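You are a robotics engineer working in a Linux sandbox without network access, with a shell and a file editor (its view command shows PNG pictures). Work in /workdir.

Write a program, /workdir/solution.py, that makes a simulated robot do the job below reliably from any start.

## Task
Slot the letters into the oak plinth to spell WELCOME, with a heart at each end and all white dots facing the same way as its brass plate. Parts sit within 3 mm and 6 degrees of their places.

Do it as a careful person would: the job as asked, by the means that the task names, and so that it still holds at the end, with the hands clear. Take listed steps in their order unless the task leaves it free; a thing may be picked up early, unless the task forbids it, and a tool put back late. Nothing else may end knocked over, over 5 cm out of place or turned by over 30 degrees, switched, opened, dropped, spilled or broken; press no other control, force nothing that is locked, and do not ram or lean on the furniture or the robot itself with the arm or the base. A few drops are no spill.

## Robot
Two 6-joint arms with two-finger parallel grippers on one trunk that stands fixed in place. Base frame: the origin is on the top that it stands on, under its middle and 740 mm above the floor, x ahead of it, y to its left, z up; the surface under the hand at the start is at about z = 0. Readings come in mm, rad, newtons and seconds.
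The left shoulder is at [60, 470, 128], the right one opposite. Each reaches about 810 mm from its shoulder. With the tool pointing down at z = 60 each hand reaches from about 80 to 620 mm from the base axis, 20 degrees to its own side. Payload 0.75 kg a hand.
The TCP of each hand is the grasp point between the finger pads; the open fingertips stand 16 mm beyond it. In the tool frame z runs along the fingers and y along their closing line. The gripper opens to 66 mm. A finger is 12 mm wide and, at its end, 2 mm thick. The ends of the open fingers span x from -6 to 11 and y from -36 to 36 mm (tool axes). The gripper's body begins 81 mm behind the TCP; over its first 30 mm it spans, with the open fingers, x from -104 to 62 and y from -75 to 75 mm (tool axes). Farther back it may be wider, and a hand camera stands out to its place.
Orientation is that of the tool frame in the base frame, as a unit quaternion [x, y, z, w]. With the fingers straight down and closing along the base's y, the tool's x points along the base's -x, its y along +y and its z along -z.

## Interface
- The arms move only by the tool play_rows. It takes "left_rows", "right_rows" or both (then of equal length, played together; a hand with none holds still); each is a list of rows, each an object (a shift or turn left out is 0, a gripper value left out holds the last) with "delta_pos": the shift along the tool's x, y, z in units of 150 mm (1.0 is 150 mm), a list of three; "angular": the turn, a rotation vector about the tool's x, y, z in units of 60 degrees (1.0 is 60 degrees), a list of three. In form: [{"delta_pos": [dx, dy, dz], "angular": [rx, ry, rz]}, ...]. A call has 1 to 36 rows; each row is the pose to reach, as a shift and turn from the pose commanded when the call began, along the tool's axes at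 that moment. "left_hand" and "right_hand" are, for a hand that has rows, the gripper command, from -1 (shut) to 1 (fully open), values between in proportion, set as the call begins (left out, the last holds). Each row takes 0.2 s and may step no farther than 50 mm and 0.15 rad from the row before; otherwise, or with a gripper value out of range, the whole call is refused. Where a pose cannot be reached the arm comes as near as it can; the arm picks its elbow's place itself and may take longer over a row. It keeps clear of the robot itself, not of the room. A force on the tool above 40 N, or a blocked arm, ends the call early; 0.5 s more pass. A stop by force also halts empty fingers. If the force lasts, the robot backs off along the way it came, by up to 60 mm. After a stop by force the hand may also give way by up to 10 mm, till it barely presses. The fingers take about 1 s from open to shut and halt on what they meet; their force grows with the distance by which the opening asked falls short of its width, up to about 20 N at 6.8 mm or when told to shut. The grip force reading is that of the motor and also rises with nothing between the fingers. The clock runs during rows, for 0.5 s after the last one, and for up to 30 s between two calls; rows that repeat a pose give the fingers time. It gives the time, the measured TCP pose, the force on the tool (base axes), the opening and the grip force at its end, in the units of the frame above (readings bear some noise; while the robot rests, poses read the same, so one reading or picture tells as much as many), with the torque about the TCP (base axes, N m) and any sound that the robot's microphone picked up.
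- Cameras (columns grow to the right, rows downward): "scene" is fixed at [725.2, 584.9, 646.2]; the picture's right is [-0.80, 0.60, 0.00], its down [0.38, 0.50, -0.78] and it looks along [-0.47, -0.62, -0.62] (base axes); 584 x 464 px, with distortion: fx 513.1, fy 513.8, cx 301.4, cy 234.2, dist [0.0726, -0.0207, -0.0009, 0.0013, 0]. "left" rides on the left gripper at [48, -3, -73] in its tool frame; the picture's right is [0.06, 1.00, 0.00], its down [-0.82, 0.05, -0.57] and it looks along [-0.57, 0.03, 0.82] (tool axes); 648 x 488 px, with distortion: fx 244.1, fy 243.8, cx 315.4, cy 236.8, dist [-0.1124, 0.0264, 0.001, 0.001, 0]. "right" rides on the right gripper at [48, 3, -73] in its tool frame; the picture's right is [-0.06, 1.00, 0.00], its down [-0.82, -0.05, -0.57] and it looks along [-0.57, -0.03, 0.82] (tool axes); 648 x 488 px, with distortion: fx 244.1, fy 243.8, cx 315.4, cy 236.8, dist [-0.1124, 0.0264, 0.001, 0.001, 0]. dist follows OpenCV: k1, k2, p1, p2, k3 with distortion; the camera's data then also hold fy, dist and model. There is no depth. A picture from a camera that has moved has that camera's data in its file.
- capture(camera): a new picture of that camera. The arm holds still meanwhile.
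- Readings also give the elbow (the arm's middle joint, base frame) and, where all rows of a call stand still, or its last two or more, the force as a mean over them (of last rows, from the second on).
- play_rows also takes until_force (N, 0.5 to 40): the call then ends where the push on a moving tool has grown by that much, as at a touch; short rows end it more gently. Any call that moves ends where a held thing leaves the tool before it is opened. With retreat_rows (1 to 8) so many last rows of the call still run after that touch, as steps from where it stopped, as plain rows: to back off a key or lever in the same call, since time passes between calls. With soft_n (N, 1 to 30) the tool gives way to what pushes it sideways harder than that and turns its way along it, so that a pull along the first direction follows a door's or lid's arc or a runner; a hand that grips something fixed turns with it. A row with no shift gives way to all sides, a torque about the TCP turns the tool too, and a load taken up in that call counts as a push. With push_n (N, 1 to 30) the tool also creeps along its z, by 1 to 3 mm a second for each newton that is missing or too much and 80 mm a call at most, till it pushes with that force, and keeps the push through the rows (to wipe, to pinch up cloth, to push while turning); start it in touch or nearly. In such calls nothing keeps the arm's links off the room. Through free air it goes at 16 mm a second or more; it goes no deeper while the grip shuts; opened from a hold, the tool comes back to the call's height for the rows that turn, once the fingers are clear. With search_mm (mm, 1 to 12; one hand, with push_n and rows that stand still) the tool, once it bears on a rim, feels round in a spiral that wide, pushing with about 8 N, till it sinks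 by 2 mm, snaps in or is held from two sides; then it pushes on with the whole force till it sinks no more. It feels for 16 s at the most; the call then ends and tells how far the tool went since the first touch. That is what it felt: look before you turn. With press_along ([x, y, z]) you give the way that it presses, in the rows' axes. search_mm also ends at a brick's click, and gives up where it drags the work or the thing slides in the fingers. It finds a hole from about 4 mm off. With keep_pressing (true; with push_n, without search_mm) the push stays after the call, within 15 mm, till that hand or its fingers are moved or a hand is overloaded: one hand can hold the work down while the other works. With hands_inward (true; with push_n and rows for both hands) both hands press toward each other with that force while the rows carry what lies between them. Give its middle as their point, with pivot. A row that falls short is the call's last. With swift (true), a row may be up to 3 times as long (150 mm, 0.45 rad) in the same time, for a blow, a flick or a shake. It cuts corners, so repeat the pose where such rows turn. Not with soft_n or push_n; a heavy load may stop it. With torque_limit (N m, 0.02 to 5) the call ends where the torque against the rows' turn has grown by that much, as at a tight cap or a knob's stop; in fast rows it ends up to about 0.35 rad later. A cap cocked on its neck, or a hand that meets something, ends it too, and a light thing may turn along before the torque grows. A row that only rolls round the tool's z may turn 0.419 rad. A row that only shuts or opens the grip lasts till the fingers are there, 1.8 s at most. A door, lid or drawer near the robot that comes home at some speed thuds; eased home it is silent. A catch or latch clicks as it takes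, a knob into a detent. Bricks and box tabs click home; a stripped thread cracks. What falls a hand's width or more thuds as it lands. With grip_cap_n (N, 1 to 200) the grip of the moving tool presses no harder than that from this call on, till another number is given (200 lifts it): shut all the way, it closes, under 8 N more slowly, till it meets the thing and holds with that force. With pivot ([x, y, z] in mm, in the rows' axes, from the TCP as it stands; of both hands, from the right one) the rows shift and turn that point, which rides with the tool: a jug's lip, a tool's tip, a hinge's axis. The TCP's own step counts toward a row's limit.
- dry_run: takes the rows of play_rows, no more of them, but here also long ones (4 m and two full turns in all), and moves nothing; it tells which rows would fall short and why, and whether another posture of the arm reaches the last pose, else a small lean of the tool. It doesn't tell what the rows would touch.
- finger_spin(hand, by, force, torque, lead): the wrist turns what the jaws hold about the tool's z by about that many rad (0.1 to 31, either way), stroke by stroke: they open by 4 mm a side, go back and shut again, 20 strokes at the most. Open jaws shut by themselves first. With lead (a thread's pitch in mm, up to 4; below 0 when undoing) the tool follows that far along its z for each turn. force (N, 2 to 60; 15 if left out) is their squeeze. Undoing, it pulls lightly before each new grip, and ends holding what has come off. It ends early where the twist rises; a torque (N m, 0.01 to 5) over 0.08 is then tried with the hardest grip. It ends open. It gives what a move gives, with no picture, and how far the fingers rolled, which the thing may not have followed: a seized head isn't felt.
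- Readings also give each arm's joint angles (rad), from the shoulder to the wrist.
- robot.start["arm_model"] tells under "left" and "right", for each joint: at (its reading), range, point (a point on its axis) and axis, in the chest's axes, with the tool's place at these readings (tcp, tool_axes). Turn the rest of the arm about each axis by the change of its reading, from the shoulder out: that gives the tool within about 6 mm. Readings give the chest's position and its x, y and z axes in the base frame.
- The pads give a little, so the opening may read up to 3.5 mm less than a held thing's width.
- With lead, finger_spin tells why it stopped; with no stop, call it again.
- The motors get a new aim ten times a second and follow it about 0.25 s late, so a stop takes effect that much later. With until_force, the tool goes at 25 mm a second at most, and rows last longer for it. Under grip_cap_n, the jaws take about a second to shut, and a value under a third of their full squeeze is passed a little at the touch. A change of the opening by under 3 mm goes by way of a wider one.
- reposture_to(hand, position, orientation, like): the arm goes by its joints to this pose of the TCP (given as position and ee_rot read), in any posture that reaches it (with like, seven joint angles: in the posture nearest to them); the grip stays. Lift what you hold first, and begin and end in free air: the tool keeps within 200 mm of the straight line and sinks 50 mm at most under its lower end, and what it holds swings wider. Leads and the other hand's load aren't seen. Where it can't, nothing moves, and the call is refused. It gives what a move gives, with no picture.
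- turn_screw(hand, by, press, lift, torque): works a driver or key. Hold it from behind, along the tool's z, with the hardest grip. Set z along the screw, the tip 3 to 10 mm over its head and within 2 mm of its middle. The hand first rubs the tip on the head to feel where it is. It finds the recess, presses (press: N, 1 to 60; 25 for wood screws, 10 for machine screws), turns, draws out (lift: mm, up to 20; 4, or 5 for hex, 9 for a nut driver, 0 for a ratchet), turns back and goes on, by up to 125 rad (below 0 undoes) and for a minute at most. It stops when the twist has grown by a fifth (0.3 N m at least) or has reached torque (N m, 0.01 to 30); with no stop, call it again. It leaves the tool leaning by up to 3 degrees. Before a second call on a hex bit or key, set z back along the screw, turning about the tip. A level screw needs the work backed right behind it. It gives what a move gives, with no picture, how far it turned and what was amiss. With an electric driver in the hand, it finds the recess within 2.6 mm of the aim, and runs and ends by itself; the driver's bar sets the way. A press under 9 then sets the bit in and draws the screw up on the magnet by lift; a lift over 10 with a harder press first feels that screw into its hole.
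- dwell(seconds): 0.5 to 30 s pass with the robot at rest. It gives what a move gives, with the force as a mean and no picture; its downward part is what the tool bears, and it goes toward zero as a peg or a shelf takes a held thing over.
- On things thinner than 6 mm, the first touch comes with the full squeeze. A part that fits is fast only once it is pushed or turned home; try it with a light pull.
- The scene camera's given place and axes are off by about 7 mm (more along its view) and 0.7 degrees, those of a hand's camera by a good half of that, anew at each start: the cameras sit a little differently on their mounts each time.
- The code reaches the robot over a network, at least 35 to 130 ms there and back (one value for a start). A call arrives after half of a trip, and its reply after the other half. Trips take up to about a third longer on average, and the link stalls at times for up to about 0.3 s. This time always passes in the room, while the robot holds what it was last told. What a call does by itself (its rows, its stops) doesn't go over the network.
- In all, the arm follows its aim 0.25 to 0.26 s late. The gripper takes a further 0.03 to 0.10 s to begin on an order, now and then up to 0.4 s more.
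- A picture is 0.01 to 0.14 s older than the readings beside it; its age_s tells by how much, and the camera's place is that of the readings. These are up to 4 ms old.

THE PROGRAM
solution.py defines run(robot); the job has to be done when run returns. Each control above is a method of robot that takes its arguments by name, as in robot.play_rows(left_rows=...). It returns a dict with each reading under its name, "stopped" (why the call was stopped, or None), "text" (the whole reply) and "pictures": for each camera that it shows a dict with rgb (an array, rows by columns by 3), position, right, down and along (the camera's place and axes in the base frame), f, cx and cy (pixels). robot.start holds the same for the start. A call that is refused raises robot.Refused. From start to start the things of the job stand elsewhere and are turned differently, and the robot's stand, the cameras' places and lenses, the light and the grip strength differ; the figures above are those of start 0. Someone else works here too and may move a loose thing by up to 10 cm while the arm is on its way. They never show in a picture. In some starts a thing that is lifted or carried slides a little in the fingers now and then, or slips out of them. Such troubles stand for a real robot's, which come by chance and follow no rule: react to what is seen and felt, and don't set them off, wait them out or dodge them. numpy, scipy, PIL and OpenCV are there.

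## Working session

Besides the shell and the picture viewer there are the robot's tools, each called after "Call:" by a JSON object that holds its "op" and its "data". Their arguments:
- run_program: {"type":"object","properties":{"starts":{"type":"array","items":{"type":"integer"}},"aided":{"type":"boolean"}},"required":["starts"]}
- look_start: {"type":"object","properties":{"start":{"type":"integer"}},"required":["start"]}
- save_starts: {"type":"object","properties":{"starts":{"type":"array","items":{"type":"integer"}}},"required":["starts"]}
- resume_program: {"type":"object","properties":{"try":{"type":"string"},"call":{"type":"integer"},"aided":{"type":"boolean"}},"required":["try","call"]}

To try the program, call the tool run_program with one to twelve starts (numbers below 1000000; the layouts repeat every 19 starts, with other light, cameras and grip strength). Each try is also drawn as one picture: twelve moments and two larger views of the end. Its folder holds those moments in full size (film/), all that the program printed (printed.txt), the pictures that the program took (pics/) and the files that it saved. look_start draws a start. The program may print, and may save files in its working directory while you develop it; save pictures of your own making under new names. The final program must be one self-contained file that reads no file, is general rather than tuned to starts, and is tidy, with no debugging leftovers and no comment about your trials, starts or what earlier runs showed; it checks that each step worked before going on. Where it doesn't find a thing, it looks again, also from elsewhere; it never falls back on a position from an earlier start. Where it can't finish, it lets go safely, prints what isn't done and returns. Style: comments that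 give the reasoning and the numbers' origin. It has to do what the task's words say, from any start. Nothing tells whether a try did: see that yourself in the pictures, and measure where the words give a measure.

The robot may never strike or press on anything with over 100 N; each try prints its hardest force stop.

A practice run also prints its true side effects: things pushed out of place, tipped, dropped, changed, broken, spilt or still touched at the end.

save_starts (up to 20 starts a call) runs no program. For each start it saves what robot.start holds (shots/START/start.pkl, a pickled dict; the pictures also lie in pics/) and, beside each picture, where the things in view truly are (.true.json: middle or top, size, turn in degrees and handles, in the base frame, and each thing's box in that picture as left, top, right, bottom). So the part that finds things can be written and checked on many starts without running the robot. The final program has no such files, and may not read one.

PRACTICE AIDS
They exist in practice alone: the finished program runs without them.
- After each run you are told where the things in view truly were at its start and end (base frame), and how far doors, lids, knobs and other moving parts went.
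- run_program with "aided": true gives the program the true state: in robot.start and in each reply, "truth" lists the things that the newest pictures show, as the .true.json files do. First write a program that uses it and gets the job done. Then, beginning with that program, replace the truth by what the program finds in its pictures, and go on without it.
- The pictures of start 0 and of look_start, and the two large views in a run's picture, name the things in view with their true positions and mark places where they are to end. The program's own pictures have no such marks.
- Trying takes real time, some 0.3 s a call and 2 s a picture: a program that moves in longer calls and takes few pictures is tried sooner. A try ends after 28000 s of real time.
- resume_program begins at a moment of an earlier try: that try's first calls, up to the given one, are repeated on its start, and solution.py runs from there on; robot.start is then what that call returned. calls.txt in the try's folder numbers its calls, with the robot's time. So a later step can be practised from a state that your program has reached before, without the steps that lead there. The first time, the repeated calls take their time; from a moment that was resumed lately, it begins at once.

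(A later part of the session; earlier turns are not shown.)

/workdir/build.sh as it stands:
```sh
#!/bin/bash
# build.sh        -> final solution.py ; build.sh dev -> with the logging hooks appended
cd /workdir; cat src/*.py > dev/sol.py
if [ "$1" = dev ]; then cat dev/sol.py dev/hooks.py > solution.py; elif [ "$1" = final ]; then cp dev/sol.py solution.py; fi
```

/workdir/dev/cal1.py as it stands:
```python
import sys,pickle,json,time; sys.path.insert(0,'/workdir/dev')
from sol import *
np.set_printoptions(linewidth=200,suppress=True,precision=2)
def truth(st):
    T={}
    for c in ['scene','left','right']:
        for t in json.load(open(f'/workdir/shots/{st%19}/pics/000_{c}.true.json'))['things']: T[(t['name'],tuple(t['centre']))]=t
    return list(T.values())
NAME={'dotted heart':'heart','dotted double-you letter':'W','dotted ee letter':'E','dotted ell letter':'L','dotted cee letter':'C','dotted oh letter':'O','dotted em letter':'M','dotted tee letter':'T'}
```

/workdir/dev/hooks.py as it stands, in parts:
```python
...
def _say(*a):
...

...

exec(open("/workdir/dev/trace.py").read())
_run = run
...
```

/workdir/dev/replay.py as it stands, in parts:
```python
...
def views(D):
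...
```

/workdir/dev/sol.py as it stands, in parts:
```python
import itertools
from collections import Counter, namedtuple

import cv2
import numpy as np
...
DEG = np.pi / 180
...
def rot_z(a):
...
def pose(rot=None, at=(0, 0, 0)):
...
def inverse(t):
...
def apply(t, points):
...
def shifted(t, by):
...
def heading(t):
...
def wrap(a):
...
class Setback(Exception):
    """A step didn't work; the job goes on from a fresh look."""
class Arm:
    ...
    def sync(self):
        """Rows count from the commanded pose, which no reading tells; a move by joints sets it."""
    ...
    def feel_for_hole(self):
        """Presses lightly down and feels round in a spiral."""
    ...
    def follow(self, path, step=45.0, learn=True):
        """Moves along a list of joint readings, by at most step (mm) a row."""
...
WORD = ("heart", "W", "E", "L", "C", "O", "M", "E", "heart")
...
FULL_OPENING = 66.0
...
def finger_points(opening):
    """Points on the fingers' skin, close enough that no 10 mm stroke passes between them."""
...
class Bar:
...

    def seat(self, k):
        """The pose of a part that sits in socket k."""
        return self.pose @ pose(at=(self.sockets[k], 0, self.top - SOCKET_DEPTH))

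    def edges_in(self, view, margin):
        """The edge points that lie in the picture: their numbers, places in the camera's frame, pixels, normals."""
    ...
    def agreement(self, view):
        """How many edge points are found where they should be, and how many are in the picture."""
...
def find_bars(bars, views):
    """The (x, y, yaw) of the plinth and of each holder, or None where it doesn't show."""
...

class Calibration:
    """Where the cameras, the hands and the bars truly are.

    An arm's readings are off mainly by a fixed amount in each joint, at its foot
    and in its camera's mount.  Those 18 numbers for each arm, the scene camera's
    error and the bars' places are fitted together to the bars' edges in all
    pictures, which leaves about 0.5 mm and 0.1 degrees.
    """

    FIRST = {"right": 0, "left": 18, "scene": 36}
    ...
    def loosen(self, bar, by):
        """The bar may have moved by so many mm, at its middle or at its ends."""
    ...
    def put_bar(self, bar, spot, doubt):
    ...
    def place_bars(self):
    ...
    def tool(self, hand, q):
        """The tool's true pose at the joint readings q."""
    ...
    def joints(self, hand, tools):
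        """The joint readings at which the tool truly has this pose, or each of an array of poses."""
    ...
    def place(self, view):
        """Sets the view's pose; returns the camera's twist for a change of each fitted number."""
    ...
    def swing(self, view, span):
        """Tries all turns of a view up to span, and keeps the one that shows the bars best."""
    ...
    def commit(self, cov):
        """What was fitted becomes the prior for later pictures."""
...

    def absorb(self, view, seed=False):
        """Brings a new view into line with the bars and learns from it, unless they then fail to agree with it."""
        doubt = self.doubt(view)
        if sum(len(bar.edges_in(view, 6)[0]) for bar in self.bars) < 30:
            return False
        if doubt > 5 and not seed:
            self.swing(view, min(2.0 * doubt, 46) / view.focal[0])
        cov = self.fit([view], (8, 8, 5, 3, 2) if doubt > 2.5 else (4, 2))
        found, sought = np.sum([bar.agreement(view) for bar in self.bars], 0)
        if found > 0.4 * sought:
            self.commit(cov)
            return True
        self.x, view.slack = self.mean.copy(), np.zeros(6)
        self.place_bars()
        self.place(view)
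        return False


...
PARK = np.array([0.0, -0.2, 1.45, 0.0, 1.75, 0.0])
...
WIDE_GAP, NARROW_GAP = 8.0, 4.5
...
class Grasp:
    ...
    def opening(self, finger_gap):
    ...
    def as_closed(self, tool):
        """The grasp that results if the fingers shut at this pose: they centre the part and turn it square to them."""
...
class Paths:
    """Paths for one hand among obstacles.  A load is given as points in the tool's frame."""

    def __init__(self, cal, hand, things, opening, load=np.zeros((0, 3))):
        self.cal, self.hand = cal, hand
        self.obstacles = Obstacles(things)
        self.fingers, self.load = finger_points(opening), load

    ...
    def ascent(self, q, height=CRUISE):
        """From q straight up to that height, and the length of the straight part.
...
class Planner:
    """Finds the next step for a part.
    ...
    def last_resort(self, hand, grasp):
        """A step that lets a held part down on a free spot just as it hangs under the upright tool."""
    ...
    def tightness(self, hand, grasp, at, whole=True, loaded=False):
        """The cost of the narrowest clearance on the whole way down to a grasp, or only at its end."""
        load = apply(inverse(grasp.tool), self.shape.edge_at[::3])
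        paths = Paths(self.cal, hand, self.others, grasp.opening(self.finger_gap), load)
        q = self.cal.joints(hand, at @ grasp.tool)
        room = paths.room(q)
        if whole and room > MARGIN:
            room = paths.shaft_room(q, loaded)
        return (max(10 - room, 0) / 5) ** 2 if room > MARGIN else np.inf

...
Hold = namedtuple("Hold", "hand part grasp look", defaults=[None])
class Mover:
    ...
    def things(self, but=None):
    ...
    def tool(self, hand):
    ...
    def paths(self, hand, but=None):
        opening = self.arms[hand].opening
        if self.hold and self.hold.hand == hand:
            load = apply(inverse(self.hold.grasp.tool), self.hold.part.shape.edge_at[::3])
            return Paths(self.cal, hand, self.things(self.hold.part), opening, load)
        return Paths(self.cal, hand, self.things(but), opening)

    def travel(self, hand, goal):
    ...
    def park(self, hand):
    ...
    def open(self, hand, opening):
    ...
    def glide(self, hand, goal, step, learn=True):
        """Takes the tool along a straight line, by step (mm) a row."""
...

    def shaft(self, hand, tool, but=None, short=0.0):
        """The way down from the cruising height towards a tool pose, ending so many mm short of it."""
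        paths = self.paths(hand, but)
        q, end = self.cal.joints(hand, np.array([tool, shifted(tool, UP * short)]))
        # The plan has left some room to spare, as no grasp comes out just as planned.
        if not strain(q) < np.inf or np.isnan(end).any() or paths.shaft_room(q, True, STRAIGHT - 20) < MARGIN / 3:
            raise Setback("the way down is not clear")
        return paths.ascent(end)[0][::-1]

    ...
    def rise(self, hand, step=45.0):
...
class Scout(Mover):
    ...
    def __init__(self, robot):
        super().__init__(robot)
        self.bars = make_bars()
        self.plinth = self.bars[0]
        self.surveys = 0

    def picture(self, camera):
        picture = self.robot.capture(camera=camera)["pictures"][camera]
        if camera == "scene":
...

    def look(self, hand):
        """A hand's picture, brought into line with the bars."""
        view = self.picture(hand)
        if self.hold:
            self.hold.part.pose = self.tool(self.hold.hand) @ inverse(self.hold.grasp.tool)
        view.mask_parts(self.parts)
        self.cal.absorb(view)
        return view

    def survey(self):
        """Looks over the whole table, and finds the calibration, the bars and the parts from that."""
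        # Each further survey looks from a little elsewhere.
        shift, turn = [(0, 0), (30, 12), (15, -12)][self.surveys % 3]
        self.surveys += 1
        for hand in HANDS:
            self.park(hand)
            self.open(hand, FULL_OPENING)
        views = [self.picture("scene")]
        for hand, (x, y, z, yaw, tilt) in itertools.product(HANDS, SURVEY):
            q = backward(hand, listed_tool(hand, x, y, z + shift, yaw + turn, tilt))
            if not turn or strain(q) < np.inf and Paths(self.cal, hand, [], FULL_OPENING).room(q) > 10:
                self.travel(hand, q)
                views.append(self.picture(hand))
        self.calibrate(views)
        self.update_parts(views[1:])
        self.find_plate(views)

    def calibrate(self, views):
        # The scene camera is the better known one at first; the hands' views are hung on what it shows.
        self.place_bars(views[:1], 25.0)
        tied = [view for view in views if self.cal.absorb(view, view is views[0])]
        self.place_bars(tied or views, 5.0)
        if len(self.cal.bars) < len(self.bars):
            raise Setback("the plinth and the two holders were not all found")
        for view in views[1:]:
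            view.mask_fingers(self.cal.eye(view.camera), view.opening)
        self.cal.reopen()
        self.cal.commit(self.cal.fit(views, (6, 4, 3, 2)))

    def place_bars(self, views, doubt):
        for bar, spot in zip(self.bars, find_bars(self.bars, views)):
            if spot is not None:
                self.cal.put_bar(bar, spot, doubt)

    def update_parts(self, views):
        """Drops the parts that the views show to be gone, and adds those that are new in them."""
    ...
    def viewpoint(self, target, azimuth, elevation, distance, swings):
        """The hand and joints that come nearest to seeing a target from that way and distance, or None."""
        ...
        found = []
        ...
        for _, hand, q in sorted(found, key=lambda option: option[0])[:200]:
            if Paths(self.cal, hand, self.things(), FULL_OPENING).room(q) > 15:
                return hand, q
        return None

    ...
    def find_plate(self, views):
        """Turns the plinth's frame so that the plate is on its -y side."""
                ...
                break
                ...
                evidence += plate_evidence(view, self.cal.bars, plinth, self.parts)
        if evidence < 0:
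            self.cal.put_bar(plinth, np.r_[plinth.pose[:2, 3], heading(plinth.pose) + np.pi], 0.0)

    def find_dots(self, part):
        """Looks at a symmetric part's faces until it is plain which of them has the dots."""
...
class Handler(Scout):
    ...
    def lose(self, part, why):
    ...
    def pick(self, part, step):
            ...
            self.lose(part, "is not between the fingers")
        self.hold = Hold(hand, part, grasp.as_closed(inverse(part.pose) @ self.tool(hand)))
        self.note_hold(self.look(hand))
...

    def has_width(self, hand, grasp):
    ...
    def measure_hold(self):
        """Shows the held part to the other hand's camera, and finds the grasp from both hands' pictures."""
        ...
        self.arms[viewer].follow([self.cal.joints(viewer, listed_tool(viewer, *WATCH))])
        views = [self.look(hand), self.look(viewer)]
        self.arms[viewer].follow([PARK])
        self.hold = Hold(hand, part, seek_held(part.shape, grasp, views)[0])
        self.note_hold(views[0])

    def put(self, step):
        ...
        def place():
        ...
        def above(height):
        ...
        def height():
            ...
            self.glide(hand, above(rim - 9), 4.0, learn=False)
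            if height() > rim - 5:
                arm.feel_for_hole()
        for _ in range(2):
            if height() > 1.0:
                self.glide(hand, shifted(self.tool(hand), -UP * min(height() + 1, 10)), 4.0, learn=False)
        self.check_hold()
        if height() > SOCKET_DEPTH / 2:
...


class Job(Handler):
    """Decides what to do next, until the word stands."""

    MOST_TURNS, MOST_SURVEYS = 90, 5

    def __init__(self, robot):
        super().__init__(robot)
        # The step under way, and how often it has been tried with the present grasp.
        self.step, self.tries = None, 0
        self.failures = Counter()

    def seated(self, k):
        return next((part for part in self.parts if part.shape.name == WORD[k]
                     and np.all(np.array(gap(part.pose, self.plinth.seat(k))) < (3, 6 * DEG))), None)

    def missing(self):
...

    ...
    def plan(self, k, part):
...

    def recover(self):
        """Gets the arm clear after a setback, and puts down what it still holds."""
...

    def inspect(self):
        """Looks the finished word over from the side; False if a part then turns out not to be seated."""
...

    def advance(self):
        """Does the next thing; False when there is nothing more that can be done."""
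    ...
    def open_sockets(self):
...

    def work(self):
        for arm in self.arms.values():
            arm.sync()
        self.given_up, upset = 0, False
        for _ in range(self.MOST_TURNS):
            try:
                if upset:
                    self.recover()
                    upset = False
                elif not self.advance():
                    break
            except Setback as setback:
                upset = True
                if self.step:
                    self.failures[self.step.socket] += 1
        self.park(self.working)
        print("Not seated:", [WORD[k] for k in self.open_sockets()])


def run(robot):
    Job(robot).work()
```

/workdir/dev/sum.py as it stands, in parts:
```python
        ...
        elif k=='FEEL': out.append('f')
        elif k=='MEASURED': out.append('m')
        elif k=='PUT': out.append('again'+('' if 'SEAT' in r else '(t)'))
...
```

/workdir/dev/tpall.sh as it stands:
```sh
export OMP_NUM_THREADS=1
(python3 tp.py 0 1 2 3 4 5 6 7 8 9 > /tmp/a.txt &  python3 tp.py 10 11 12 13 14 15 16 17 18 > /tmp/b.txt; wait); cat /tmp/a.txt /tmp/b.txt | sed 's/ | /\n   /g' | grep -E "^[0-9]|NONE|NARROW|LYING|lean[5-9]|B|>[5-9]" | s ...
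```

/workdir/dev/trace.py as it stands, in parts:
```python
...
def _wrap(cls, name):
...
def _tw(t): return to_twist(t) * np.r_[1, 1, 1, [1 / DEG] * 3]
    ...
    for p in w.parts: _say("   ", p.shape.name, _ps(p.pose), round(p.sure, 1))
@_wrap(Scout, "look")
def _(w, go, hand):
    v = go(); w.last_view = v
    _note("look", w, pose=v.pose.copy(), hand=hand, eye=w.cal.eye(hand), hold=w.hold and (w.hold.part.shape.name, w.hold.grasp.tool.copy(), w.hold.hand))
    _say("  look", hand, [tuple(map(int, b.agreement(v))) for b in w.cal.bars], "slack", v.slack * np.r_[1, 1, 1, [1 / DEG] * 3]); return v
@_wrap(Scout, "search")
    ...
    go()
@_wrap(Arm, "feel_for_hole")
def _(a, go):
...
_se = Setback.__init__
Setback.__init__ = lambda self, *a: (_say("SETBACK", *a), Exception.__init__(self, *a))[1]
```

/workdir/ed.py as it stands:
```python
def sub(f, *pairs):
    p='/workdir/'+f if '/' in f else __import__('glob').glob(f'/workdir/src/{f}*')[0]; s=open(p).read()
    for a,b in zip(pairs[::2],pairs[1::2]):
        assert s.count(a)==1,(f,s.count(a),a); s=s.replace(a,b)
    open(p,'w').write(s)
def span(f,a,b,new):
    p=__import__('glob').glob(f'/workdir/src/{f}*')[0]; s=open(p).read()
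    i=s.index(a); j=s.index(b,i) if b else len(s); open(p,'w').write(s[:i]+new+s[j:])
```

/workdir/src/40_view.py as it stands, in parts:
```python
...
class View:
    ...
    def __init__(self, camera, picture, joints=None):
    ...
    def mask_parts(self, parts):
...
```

```bash
cd /workdir; cat > /tmp/e1.py <<'E'
from ed import *
span('50','    def absorb(self, view, seed=False):',None,'''    def learn(self, view, reaches, loose=()):
        """Fits one more view, with some bars free to have moved.  Returns the result, but doesn't keep it."""
        cov = self.cov.copy()
        for bar in loose:
            self.loosen(bar, 8.0)
        fitted_cov = self.fit([view], reaches)
        result = Fit(self.x.copy(), fitted_cov, view.slack, *np.transpose([bar.agreement(view) for bar in self.bars]))
        self.keep(view, Fit(self.mean, cov, np.zeros(6), None, None))
        return result

    def keep(self, view, fit):
        self.x, view.slack = fit.x.copy(), fit.slack
        self.commit(fit.cov)
        self.place_bars()
        self.place(view)

    def tie(self, view, swing):
        """Brings a survey's view into line with the bars and learns from it, unless they then fail to agree with it."""
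        doubt = self.doubt(view)
        if sum(len(bar.edges_in(view, 6)[0]) for bar in self.bars) < 30:
            return False
        if doubt > 5 and swing:
            self.swing(view, min(2.0 * doubt, 46) / view.focal[0])
        fit = self.learn(view, (8, 8, 5, 3, 2) if doubt > 2.5 else (4, 2))
        agrees = fit.found.sum() > 0.4 * fit.sought.sum()
        if agrees:
            self.keep(view, fit)
        return agrees

    def absorb(self, view):
        """Learns from a later view, and follows the bars, which slide at a push of a few newtons.

        Returns False if a bar is clearly not where it was, nor near there.
        """
        fit = self.learn(view, (5, 3, 2))
        # A bar that is in its place has some 90 % of its edge points found.
        astray = fit.found + 3 < 0.75 * fit.sought
        if astray.any():
            second = self.learn(view, (18, 12, 8, 5, 3, 2), list(itertools.compress(self.bars, astray)))
            if (second.found.sum() > fit.found.sum() + 6
                    and np.all((second.found + 3 > 0.6 * second.sought)[astray & (second.sought > 0)])):
                fit = second
        if fit.found.sum() > 0.5 * fit.sought.sum():
            self.keep(view, fit)
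        return not np.any((fit.sought > 40) & (fit.found < 0.3 * fit.sought))


''')
sub('50','class Calibration:\n','''# What a view makes of the calibration, and for each bar how many edge points it then finds, of how many.
Fit = namedtuple("Fit", "x cov slack found sought")


class Calibration:
''',
'''    def seat(self, k):''','''    def holds(self, part):
        """Whether a part's tenon is in the bar."""
        return np.all(np.abs(apply(inverse(self.pose), part.pose[:3, 3])) < self.size / [2, 4, 1] - 4)

    def seat(self, k):''')
sub('86','''        view.mask_parts(self.parts)
        self.cal.absorb(view)
        return view
''','''        view.mask_parts(self.parts)
        with self.parts_riding():
            agrees = self.cal.absorb(view)
        if not agrees and self.trusted < 1:
            self.bars_moved = True
            raise Setback("the plinth or a holder is no longer where it was")
        self.trusted -= not agrees
        return view

    @contextmanager
    def parts_riding(self):
        """Meanwhile the parts that sit in a bar go where that bar goes."""
        riders = [(part, bar, inverse(bar.pose) @ part.pose) for bar in self.cal.bars for part in self.parts
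                  if bar.holds(part)]
        yield
        for part, bar, at in riders:
            part.pose = bar.pose @ at

    def find_bars_again(self):
        """Finds the bars anew in the scene camera's picture, with the arms out of its way."""
        if self.working:
            self.park(self.working)
        view = self.picture("scene")
        view.mask_parts([])
        with self.parts_riding():
            self.place_bars([view], 5.0)
            self.cal.tie(view, swing=False)
        # If they haven't moved after all, a shadow may go on hiding them from the next few pictures.
        self.bars_moved, self.trusted = False, 3
''',
'''        self.surveys = 0

''','''        self.surveys = 0
        self.bars_moved, self.trusted = False, 0

''',
'''        self.calibrate(views)
        self.update_parts(views[1:])
        self.find_plate(views)
''','''        with self.parts_riding():
            self.calibrate(views)
        self.update_parts(views[1:])
        if not self.plate_found:
            self.find_plate(views)
''',
'''self.cal.absorb(view, view is views[0])]''','''self.cal.tie(view, swing=view is not views[0])]''',
'''        for bar, spot in zip(self.bars, find_bars(self.bars, views)):
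            if spot is not None:
                self.cal.put_bar(bar, spot, doubt)
''','''        """Puts the bars where the views show them.  Known ones stay the same way round, and the holders apart."""
        spots = find_bars(self.bars, views)

        def shifts(order):
            return sum(np.linalg.norm(bar.pose[:2, 3] - spot[:2]) for bar, spot in zip(self.bars, order)
                       if spot is not None and bar.pose is not None)

        for bar, spot in zip(self.bars, min(spots, [spots[0], spots[2], spots[1]], key=shifts)):
            if spot is not None:
                if bar.pose is not None:
                    spot[2] = heading(bar.pose) + wrap(2 * (spot[2] - heading(bar.pose))) / 2
                self.cal.put_bar(bar, spot, doubt)
''',
'''        if evidence < 0:
            self.cal.put_bar(plinth, np.r_[plinth.pose[:2, 3], heading(plinth.pose) + np.pi], 0.0)
''','''        if evidence < 0:
            self.cal.put_bar(plinth, np.r_[plinth.pose[:2, 3], heading(plinth.pose) + np.pi], 0.0)
        self.plate_found = abs(evidence) > 0.3
''',
'self.bars_moved, self.trusted = False, 0\n','self.plate_found = False\n        # Whether the bars have to be found anew, and in how many pictures they may fail to show before that is so.\n        self.bars_moved, self.trusted = False, 0\n')
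sub('86','        view.mask_parts([])\n','')
sub('10','from collections import Counter, namedtuple\n','from collections import Counter, namedtuple\nfrom contextlib import contextmanager\n')
sub('75','''    def __init__(self, cal, hand, things, opening, load=np.zeros((0, 3))):''','''    def __init__(self, cal, hand, things, openings, load=np.zeros((0, 3))):''',
'self.fingers, self.load = finger_points(opening), load','self.fingers, self.load = np.concatenate([finger_points(opening) for opening in openings]), load')
sub('80','''        paths = Paths(self.cal, hand, self.others, grasp.opening(self.finger_gap), load)
''','''        # Open fingers may straddle a neighbour that the shut ones would graze.
        paths = Paths(self.cal, hand, self.others, [grasp.opening(self.finger_gap), grasp.width], load)
''')
sub('84','        opening = self.arms[hand].opening\n','        openings = [self.arms[hand].opening]\n','self.things(self.hold.part), opening, load)','self.things(self.hold.part), openings, load)','self.things(but), opening)','self.things(but), openings)')
sub('86','Paths(self.cal, hand, [], FULL_OPENING)','Paths(self.cal, hand, [], [FULL_OPENING])','Paths(self.cal, hand, self.things(), FULL_OPENING)','Paths(self.cal, hand, self.things(), [FULL_OPENING])')
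E
python /tmp/e1.py; cat dev/tp.py
```

```text
from cal1 import *
import os
def world(st):
    start=pickle.load(open(f'/workdir/shots/{st}/start.pkl','rb')); cal=Calibration(start); bars=make_bars(); T=truth(st); parts=[]; k=1
    for t in T:
        if 'oak' in t['name']: cal.put_bar(bars[0],np.r_[t['centre'][:2],t['yaw']*DEG],1)
        elif 'holder' in t['name']: cal.put_bar(bars[k],np.r_[t['centre'][:2],t['yaw']*DEG],1); k+=1
        else:
            S=SHAPES[NAME[t['name']]]; c=np.array(t['centre'])
            if t['tilt']<10: at=pose(rot_z(t['yaw']*DEG),c-S.middle)
            else:
                r=min(S.rests[1:],key=lambda r:abs(apply(r,S.middle)[2]-c[2]))
                yaw=t['yaw']*DEG
                for f in ('/tmp/parts%d.pkl'%s for s in (st+19,)):
                    if os.path.exists(f):
                        p=[p for p in pickle.load(open(f,'rb')) if np.linalg.norm(p.middle()-c)<25]
                        if p: at=p[0].pose; at=shifted(at,(c-p[0].middle())*[1,1,0]); break
                else: at=pose(rot_z(yaw),c*[1,1,0])@r
            parts.append(Part(S,at))
    return cal,bars,parts
def show(g,at):
    t=at@g.tool; return f"lean{np.arccos(-t[2,2])/DEG:.0f}"
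if __name__=='__main__':
  for st in map(int,sys.argv[1:]):
    cal,bars,parts=world(st); done={}; t0=time.time(); out=[]
    order=sorted(range(9),key=lambda k:-min(np.linalg.norm(bars[0].seat(k)[:3,3]-SHOULDER[h]) for h in HANDS))
    for k in order:
        seat=bars[0].seat(k)
        p=min((p for p in parts if p.shape.name==WORD[k] and p not in done.values()),key=lambda p:np.linalg.norm(p.middle()-seat[:3,3])); s=WORD[k]+':'
        for i in range(4):
            O=cal.bars+[o for o in parts if o is not p]; step=Planner(cal,O,p,WIDE_GAP,0).next_step(seat)
            if not step: step=Planner(cal,O,p,NARROW_GAP,0).next_step(seat); s+=' NARROW'
            if not step: s+=' NONE'; break
            s+=f" {step.hand[0]}{'A' if step.grasp.by_faces else 'B'}z{apply(step.grasp.tool,PAD)[2]:.0f} {show(step.grasp,p.pose)}>{show(step.grasp,step.to)[4:]} c{step.cost:.1f}"+('' if step.seats else f" @{step.to[0,3]:.0f},{step.to[1,3]:.0f}{'' if step.to[2,2]>.99 else ' LYING'};")
            p.pose=step.to
            if step.seats: done[k]=p; break
        out.append(s)
    print(st,round(time.time()-t0),'s',' | '.join(out),flush=True)
```

```bash
cd /workdir; cat > /tmp/e2.py <<'E'
from ed import *
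span('86','    def look(self, hand):','    @contextmanager','''    def align(self, view):
        """Brings a hand's picture into line with the bars; False if they don't show where they should."""
        if self.hold:
            self.hold.part.pose = self.tool(self.hold.hand) @ inverse(self.hold.grasp.tool)
        view.mask_parts(self.parts)
        with self.parts_riding():
            return self.cal.absorb(view)

    def look(self, hand):
        view = self.picture(hand)
        if not self.align(view):
            self.trusted -= 1
            if self.trusted < 0:
                raise Setback("the plinth or a holder is no longer where it was")
        return view

''')
sub('86','''        # Whether the bars have to be found anew, and in how many pictures they may fail to show before that is so.
        self.bars_moved, self.trusted = False, 0
''','''        # In how many more pictures the bars may fail to show; below 0 they have to be found anew.
        self.trusted = 0
''','self.bars_moved, self.trusted = False, 3','self.trusted = 3')
sub('88','''        views = [self.look(hand), self.look(viewer)]
        self.arms[viewer].follow([PARK])
''','''        views = [self.picture(hand), self.picture(viewer)]
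        self.arms[viewer].follow([PARK])
        for view in views:
            self.align(view)
''',
'''            if height() > rim - 5:
                arm.feel_for_hole()
''','''            if height() > rim - 5:
                self.wiggle(hand, above(rim - 9))
            if height() > rim - 5:
                arm.feel_for_hole()
            self.cal.loosen(self.plinth, 1.0)
''',
'''        self.hold = Hold(hand, part, grasp.as_closed(''','''        for bar in self.cal.bars:
            self.cal.loosen(bar, 1.0 * bar.holds(part))
        self.hold = Hold(hand, part, grasp.as_closed(''')
sub('84','''    def shaft(self''','''    def wiggle(self, hand, goal):
        """Circles closely round a goal, which frees the joints from their friction so that a bevel can guide them."""
        turns = np.linspace(0, 1, 19)[1:]
        offsets = [2.5 * min(4 * turn, 1, 4 - 4 * turn) * rot_z(3 * np.pi * turn)[0] for turn in turns]
        self.arms[hand].follow(self.cal.joints(hand, np.array([shifted(goal, by) for by in offsets])), 6.0, learn=False)

    def shaft(self''')
span('90','class Job(Handler):','    def seated(','''class Job(Handler):
    """Decides what to do next, until the word stands."""

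    # A job takes about 14 steps.
    MOST_TURNS, MOST_SURVEYS = 100, 5

    def __init__(self, robot):
        super().__init__(robot)
        # The step under way, and how often it has been tried with the present grasp.
        self.step, self.tries = None, 0
        self.failures = Counter()
        # How many parts two surveys have failed to find.
        self.given_up = 0

''')
span('90','    def recover(self):','    def inspect(','''    def get_clear(self):
        """Gets the arms into free air after a setback."""
        for hand, arm in self.arms.items():
            if hand == self.working:
                self.rise(hand, 20.0)
                arm.sync()
            elif np.abs(arm.q - PARK).max() > 0.2:
                arm.sync()
                arm.follow([PARK])

    def recover(self):
        """Gets clear, finds bars that have been moved, and puts down what is still in the hand."""
        self.get_clear()
        if self.trusted < 0:
            self.find_bars_again()
        if not self.hold:
            return
        hand, part, grasp, _ = self.hold
        if not self.has_width(hand, grasp):
            part.pose = self.tool(hand) @ inverse(grasp.tool)
            self.open(hand, FULL_OPENING)
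            self.hold = None
            self.lose(part, "has slipped out")
        self.tries += 1
        self.measure_hold()
        self.step = self.plan(self.step.socket, part) or self.step
        self.put(self.step)

''')
span('90','    def work(self):',None,'''    def work(self):
        for arm in self.arms.values():
            arm.sync()
        upset = False
        for _ in range(self.MOST_TURNS):
            try:
                if upset:
                    self.recover()
                    upset = False
                elif not self.advance():
                    return
            except Setback as setback:
                print(f"Setback: {setback}.")
                upset = True
                if self.step:
                    self.failures[self.step.socket] += 1

    def let_go(self):
        """Lowers a part that is still held until it touches the table at a free spot, and opens the hand."""
        hand, part, grasp, _ = self.hold
        step = Planner(self.cal, self.things(part), part, NARROW_GAP, 0).last_resort(hand, grasp)
        goal = step.to @ grasp.tool if step else self.tool(hand)
        self.travel(hand, self.paths(hand).ascent(self.cal.joints(hand, goal))[0][-1])
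        self.glide(hand, goal, 8.0)
        self.open(hand, FULL_OPENING)
        self.hold = None

    def finish(self):
        """Leaves the hands empty and clear, and tells what isn't done."""
        for _ in range(3):
            try:
                self.get_clear()
                if self.hold:
                    self.let_go()
                if self.working:
                    self.park(self.working)
                break
            except Setback as setback:
                print(f"Setback: {setback}.")
        left = [f"{WORD[k]} (socket {k + 1})" for k in self.open_sockets()]
        print("Not done: " + ", ".join(left) + " not seated." if left else "Done: all nine parts are seated.")


def run(robot):
    job = Job(robot)
    job.work()
    job.finish()
''')
sub('dev/trace.py','''@_wrap(Arm, "feel_for_hole")''','''@_wrap(Mover, "wiggle")
def _(w, go, hand, goal):
    go(); _say("  WIGGLE", w.tool(hand)[:3, 3] - goal[:3, 3], "F", w.arms[hand].force)
@_wrap(Scout, "find_bars_again")
def _(w, go):
    old = [b.pose for b in w.bars]; go(); _say("BARS", [_tw(inverse(a) @ b.pose)[[0, 1, 5]] for a, b in zip(old, w.bars)])
@_wrap(Arm, "feel_for_hole")''',
'''@_wrap(Scout, "look")
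def _(w, go, hand):
    v = go(); w.last_view = v
''','''@_wrap(Scout, "align")
def _(w, go, v):
    old = [b.pose for b in w.cal.bars]; ok = go(); w.last_view = v; hand = v.camera
    for a, b in zip(old, w.cal.bars):
        d = _tw(inverse(a) @ b.pose)[[0, 1, 5]]
        if np.abs(d * [1, 1, 4]).max() > 1.5: _say("  MOVED", b.number, d)
''','''[1 / DEG] * 3]); return v''','''[1 / DEG] * 3]); return ok''',
'''Setback.__init__ = lambda self, *a: (_say("SETBACK", *a), Exception.__init__(self, *a))[1]''',
'''_COUNT = []
def _init(self, *a):
    _say("SETBACK", *a); _COUNT.append(1); Exception.__init__(self, *a)
    if len(_COUNT) > 14: raise RuntimeError("dev limit")
Setback.__init__ = _init
print = lambda *a, _p=print: None if str(a[0]).startswith("Setback") else _p(*a)''')
sub('dev/sum.py',"        elif k=='MEASURED'","        elif k=='WIGGLE': out.append('w')\n        elif k=='MOVED': out.append('mv'+r[0])\n        elif k=='BARS': out.append('BARS')\n        elif k=='MEASURED'")
E
python /tmp/e2.py; ./build.sh dev; python -c "import dev.sol"; cd dev; time bash tpall.sh
```

```text
0 6 s M: rAz43 lean45>45 c4.1
1 5 s M: rAz45 lean15>15 c1.3
2 3 s L: lAz41 lean45>45 c4.7
3 10 s M: rAz45 lean15>15 c1.3| E: lBz74 lean15>75 c12.4 @170,30; lAz43 lean15>15 c1.2| O: lAz35 lean2>3 c10.8 @209,120 LYING; lAz29 lean33>60 c10.1 @170,0; rAz45 lean0>0 c1.1| E: rBz74 lean44>45 c10.3 @170,0; rAz41 lean0>0 c0.8
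4 6 s O: rAz37 lean12>12 c11.0 @142,28 LYING; lAz37 lean33>60 c5.8
5 5 s E: lAz45 lean30>30 c3.0| L: lBz65 lean45>45 c10.6 @290,0; rAz41 lean0>0 c1.1| W: lAz31 lean28>60 c8.9 @290,0; rAz31 lean0>0 c0.8| E: rAz27 lean35>60 c12.7 @290,0; rAz43 lean15>15 c1.5
6 6 s E: lBz74 lean45>45 c12.9 @260,30; lAz45 lean30>30 c2.3
7 8 s M: rAz43 lean0>0 c8.0 @170,0; rAz57 lean30>30 c3.1
8 4 s O: lAz45 lean0>0 c1.1
9 5 s M: rAz45 lean30>30 c2.6
10 7 s M: rAz57 lean30>30 c2.8| heart: rAz39 lean1>39 c7.7 @236,24 LYING; lAz27 lean21>30 c7.5 @260,30; lAz41 lean30>30 c2.1| L: lBz65 lean15>75 c11.9 @260,0; rAz41 lean0>0 c0.8
11 3 s M: rAz59 lean45>45 c5.0| C: NARROW NONE| heart: rAz37 lean14>75 c5.8
12 6 s M: rAz45 lean30>30 c2.4
13 3 s O: rAz37 lean15>15 c1.4
14 15 s O: lAz45 lean0>0 c1.4| heart: rBz48 lean0>0 c12.7 @227,16 LYING; rBz48 lean45>45 c10.4 @200,0; rAz41 lean0>0 c0.9
15 8 s O: rAz37 lean15>15 c2.3
16 4 s M: rAz43 lean0>0 c1.0
17 4 s O: rAz45 lean0>0 c1.1| E: rAz47 lean60>60 c6.8
18 5 s E: lAz47 lean45>45 c4.6|
real	0m59.411s
user	1m55.196s
sys	0m0.277s
```

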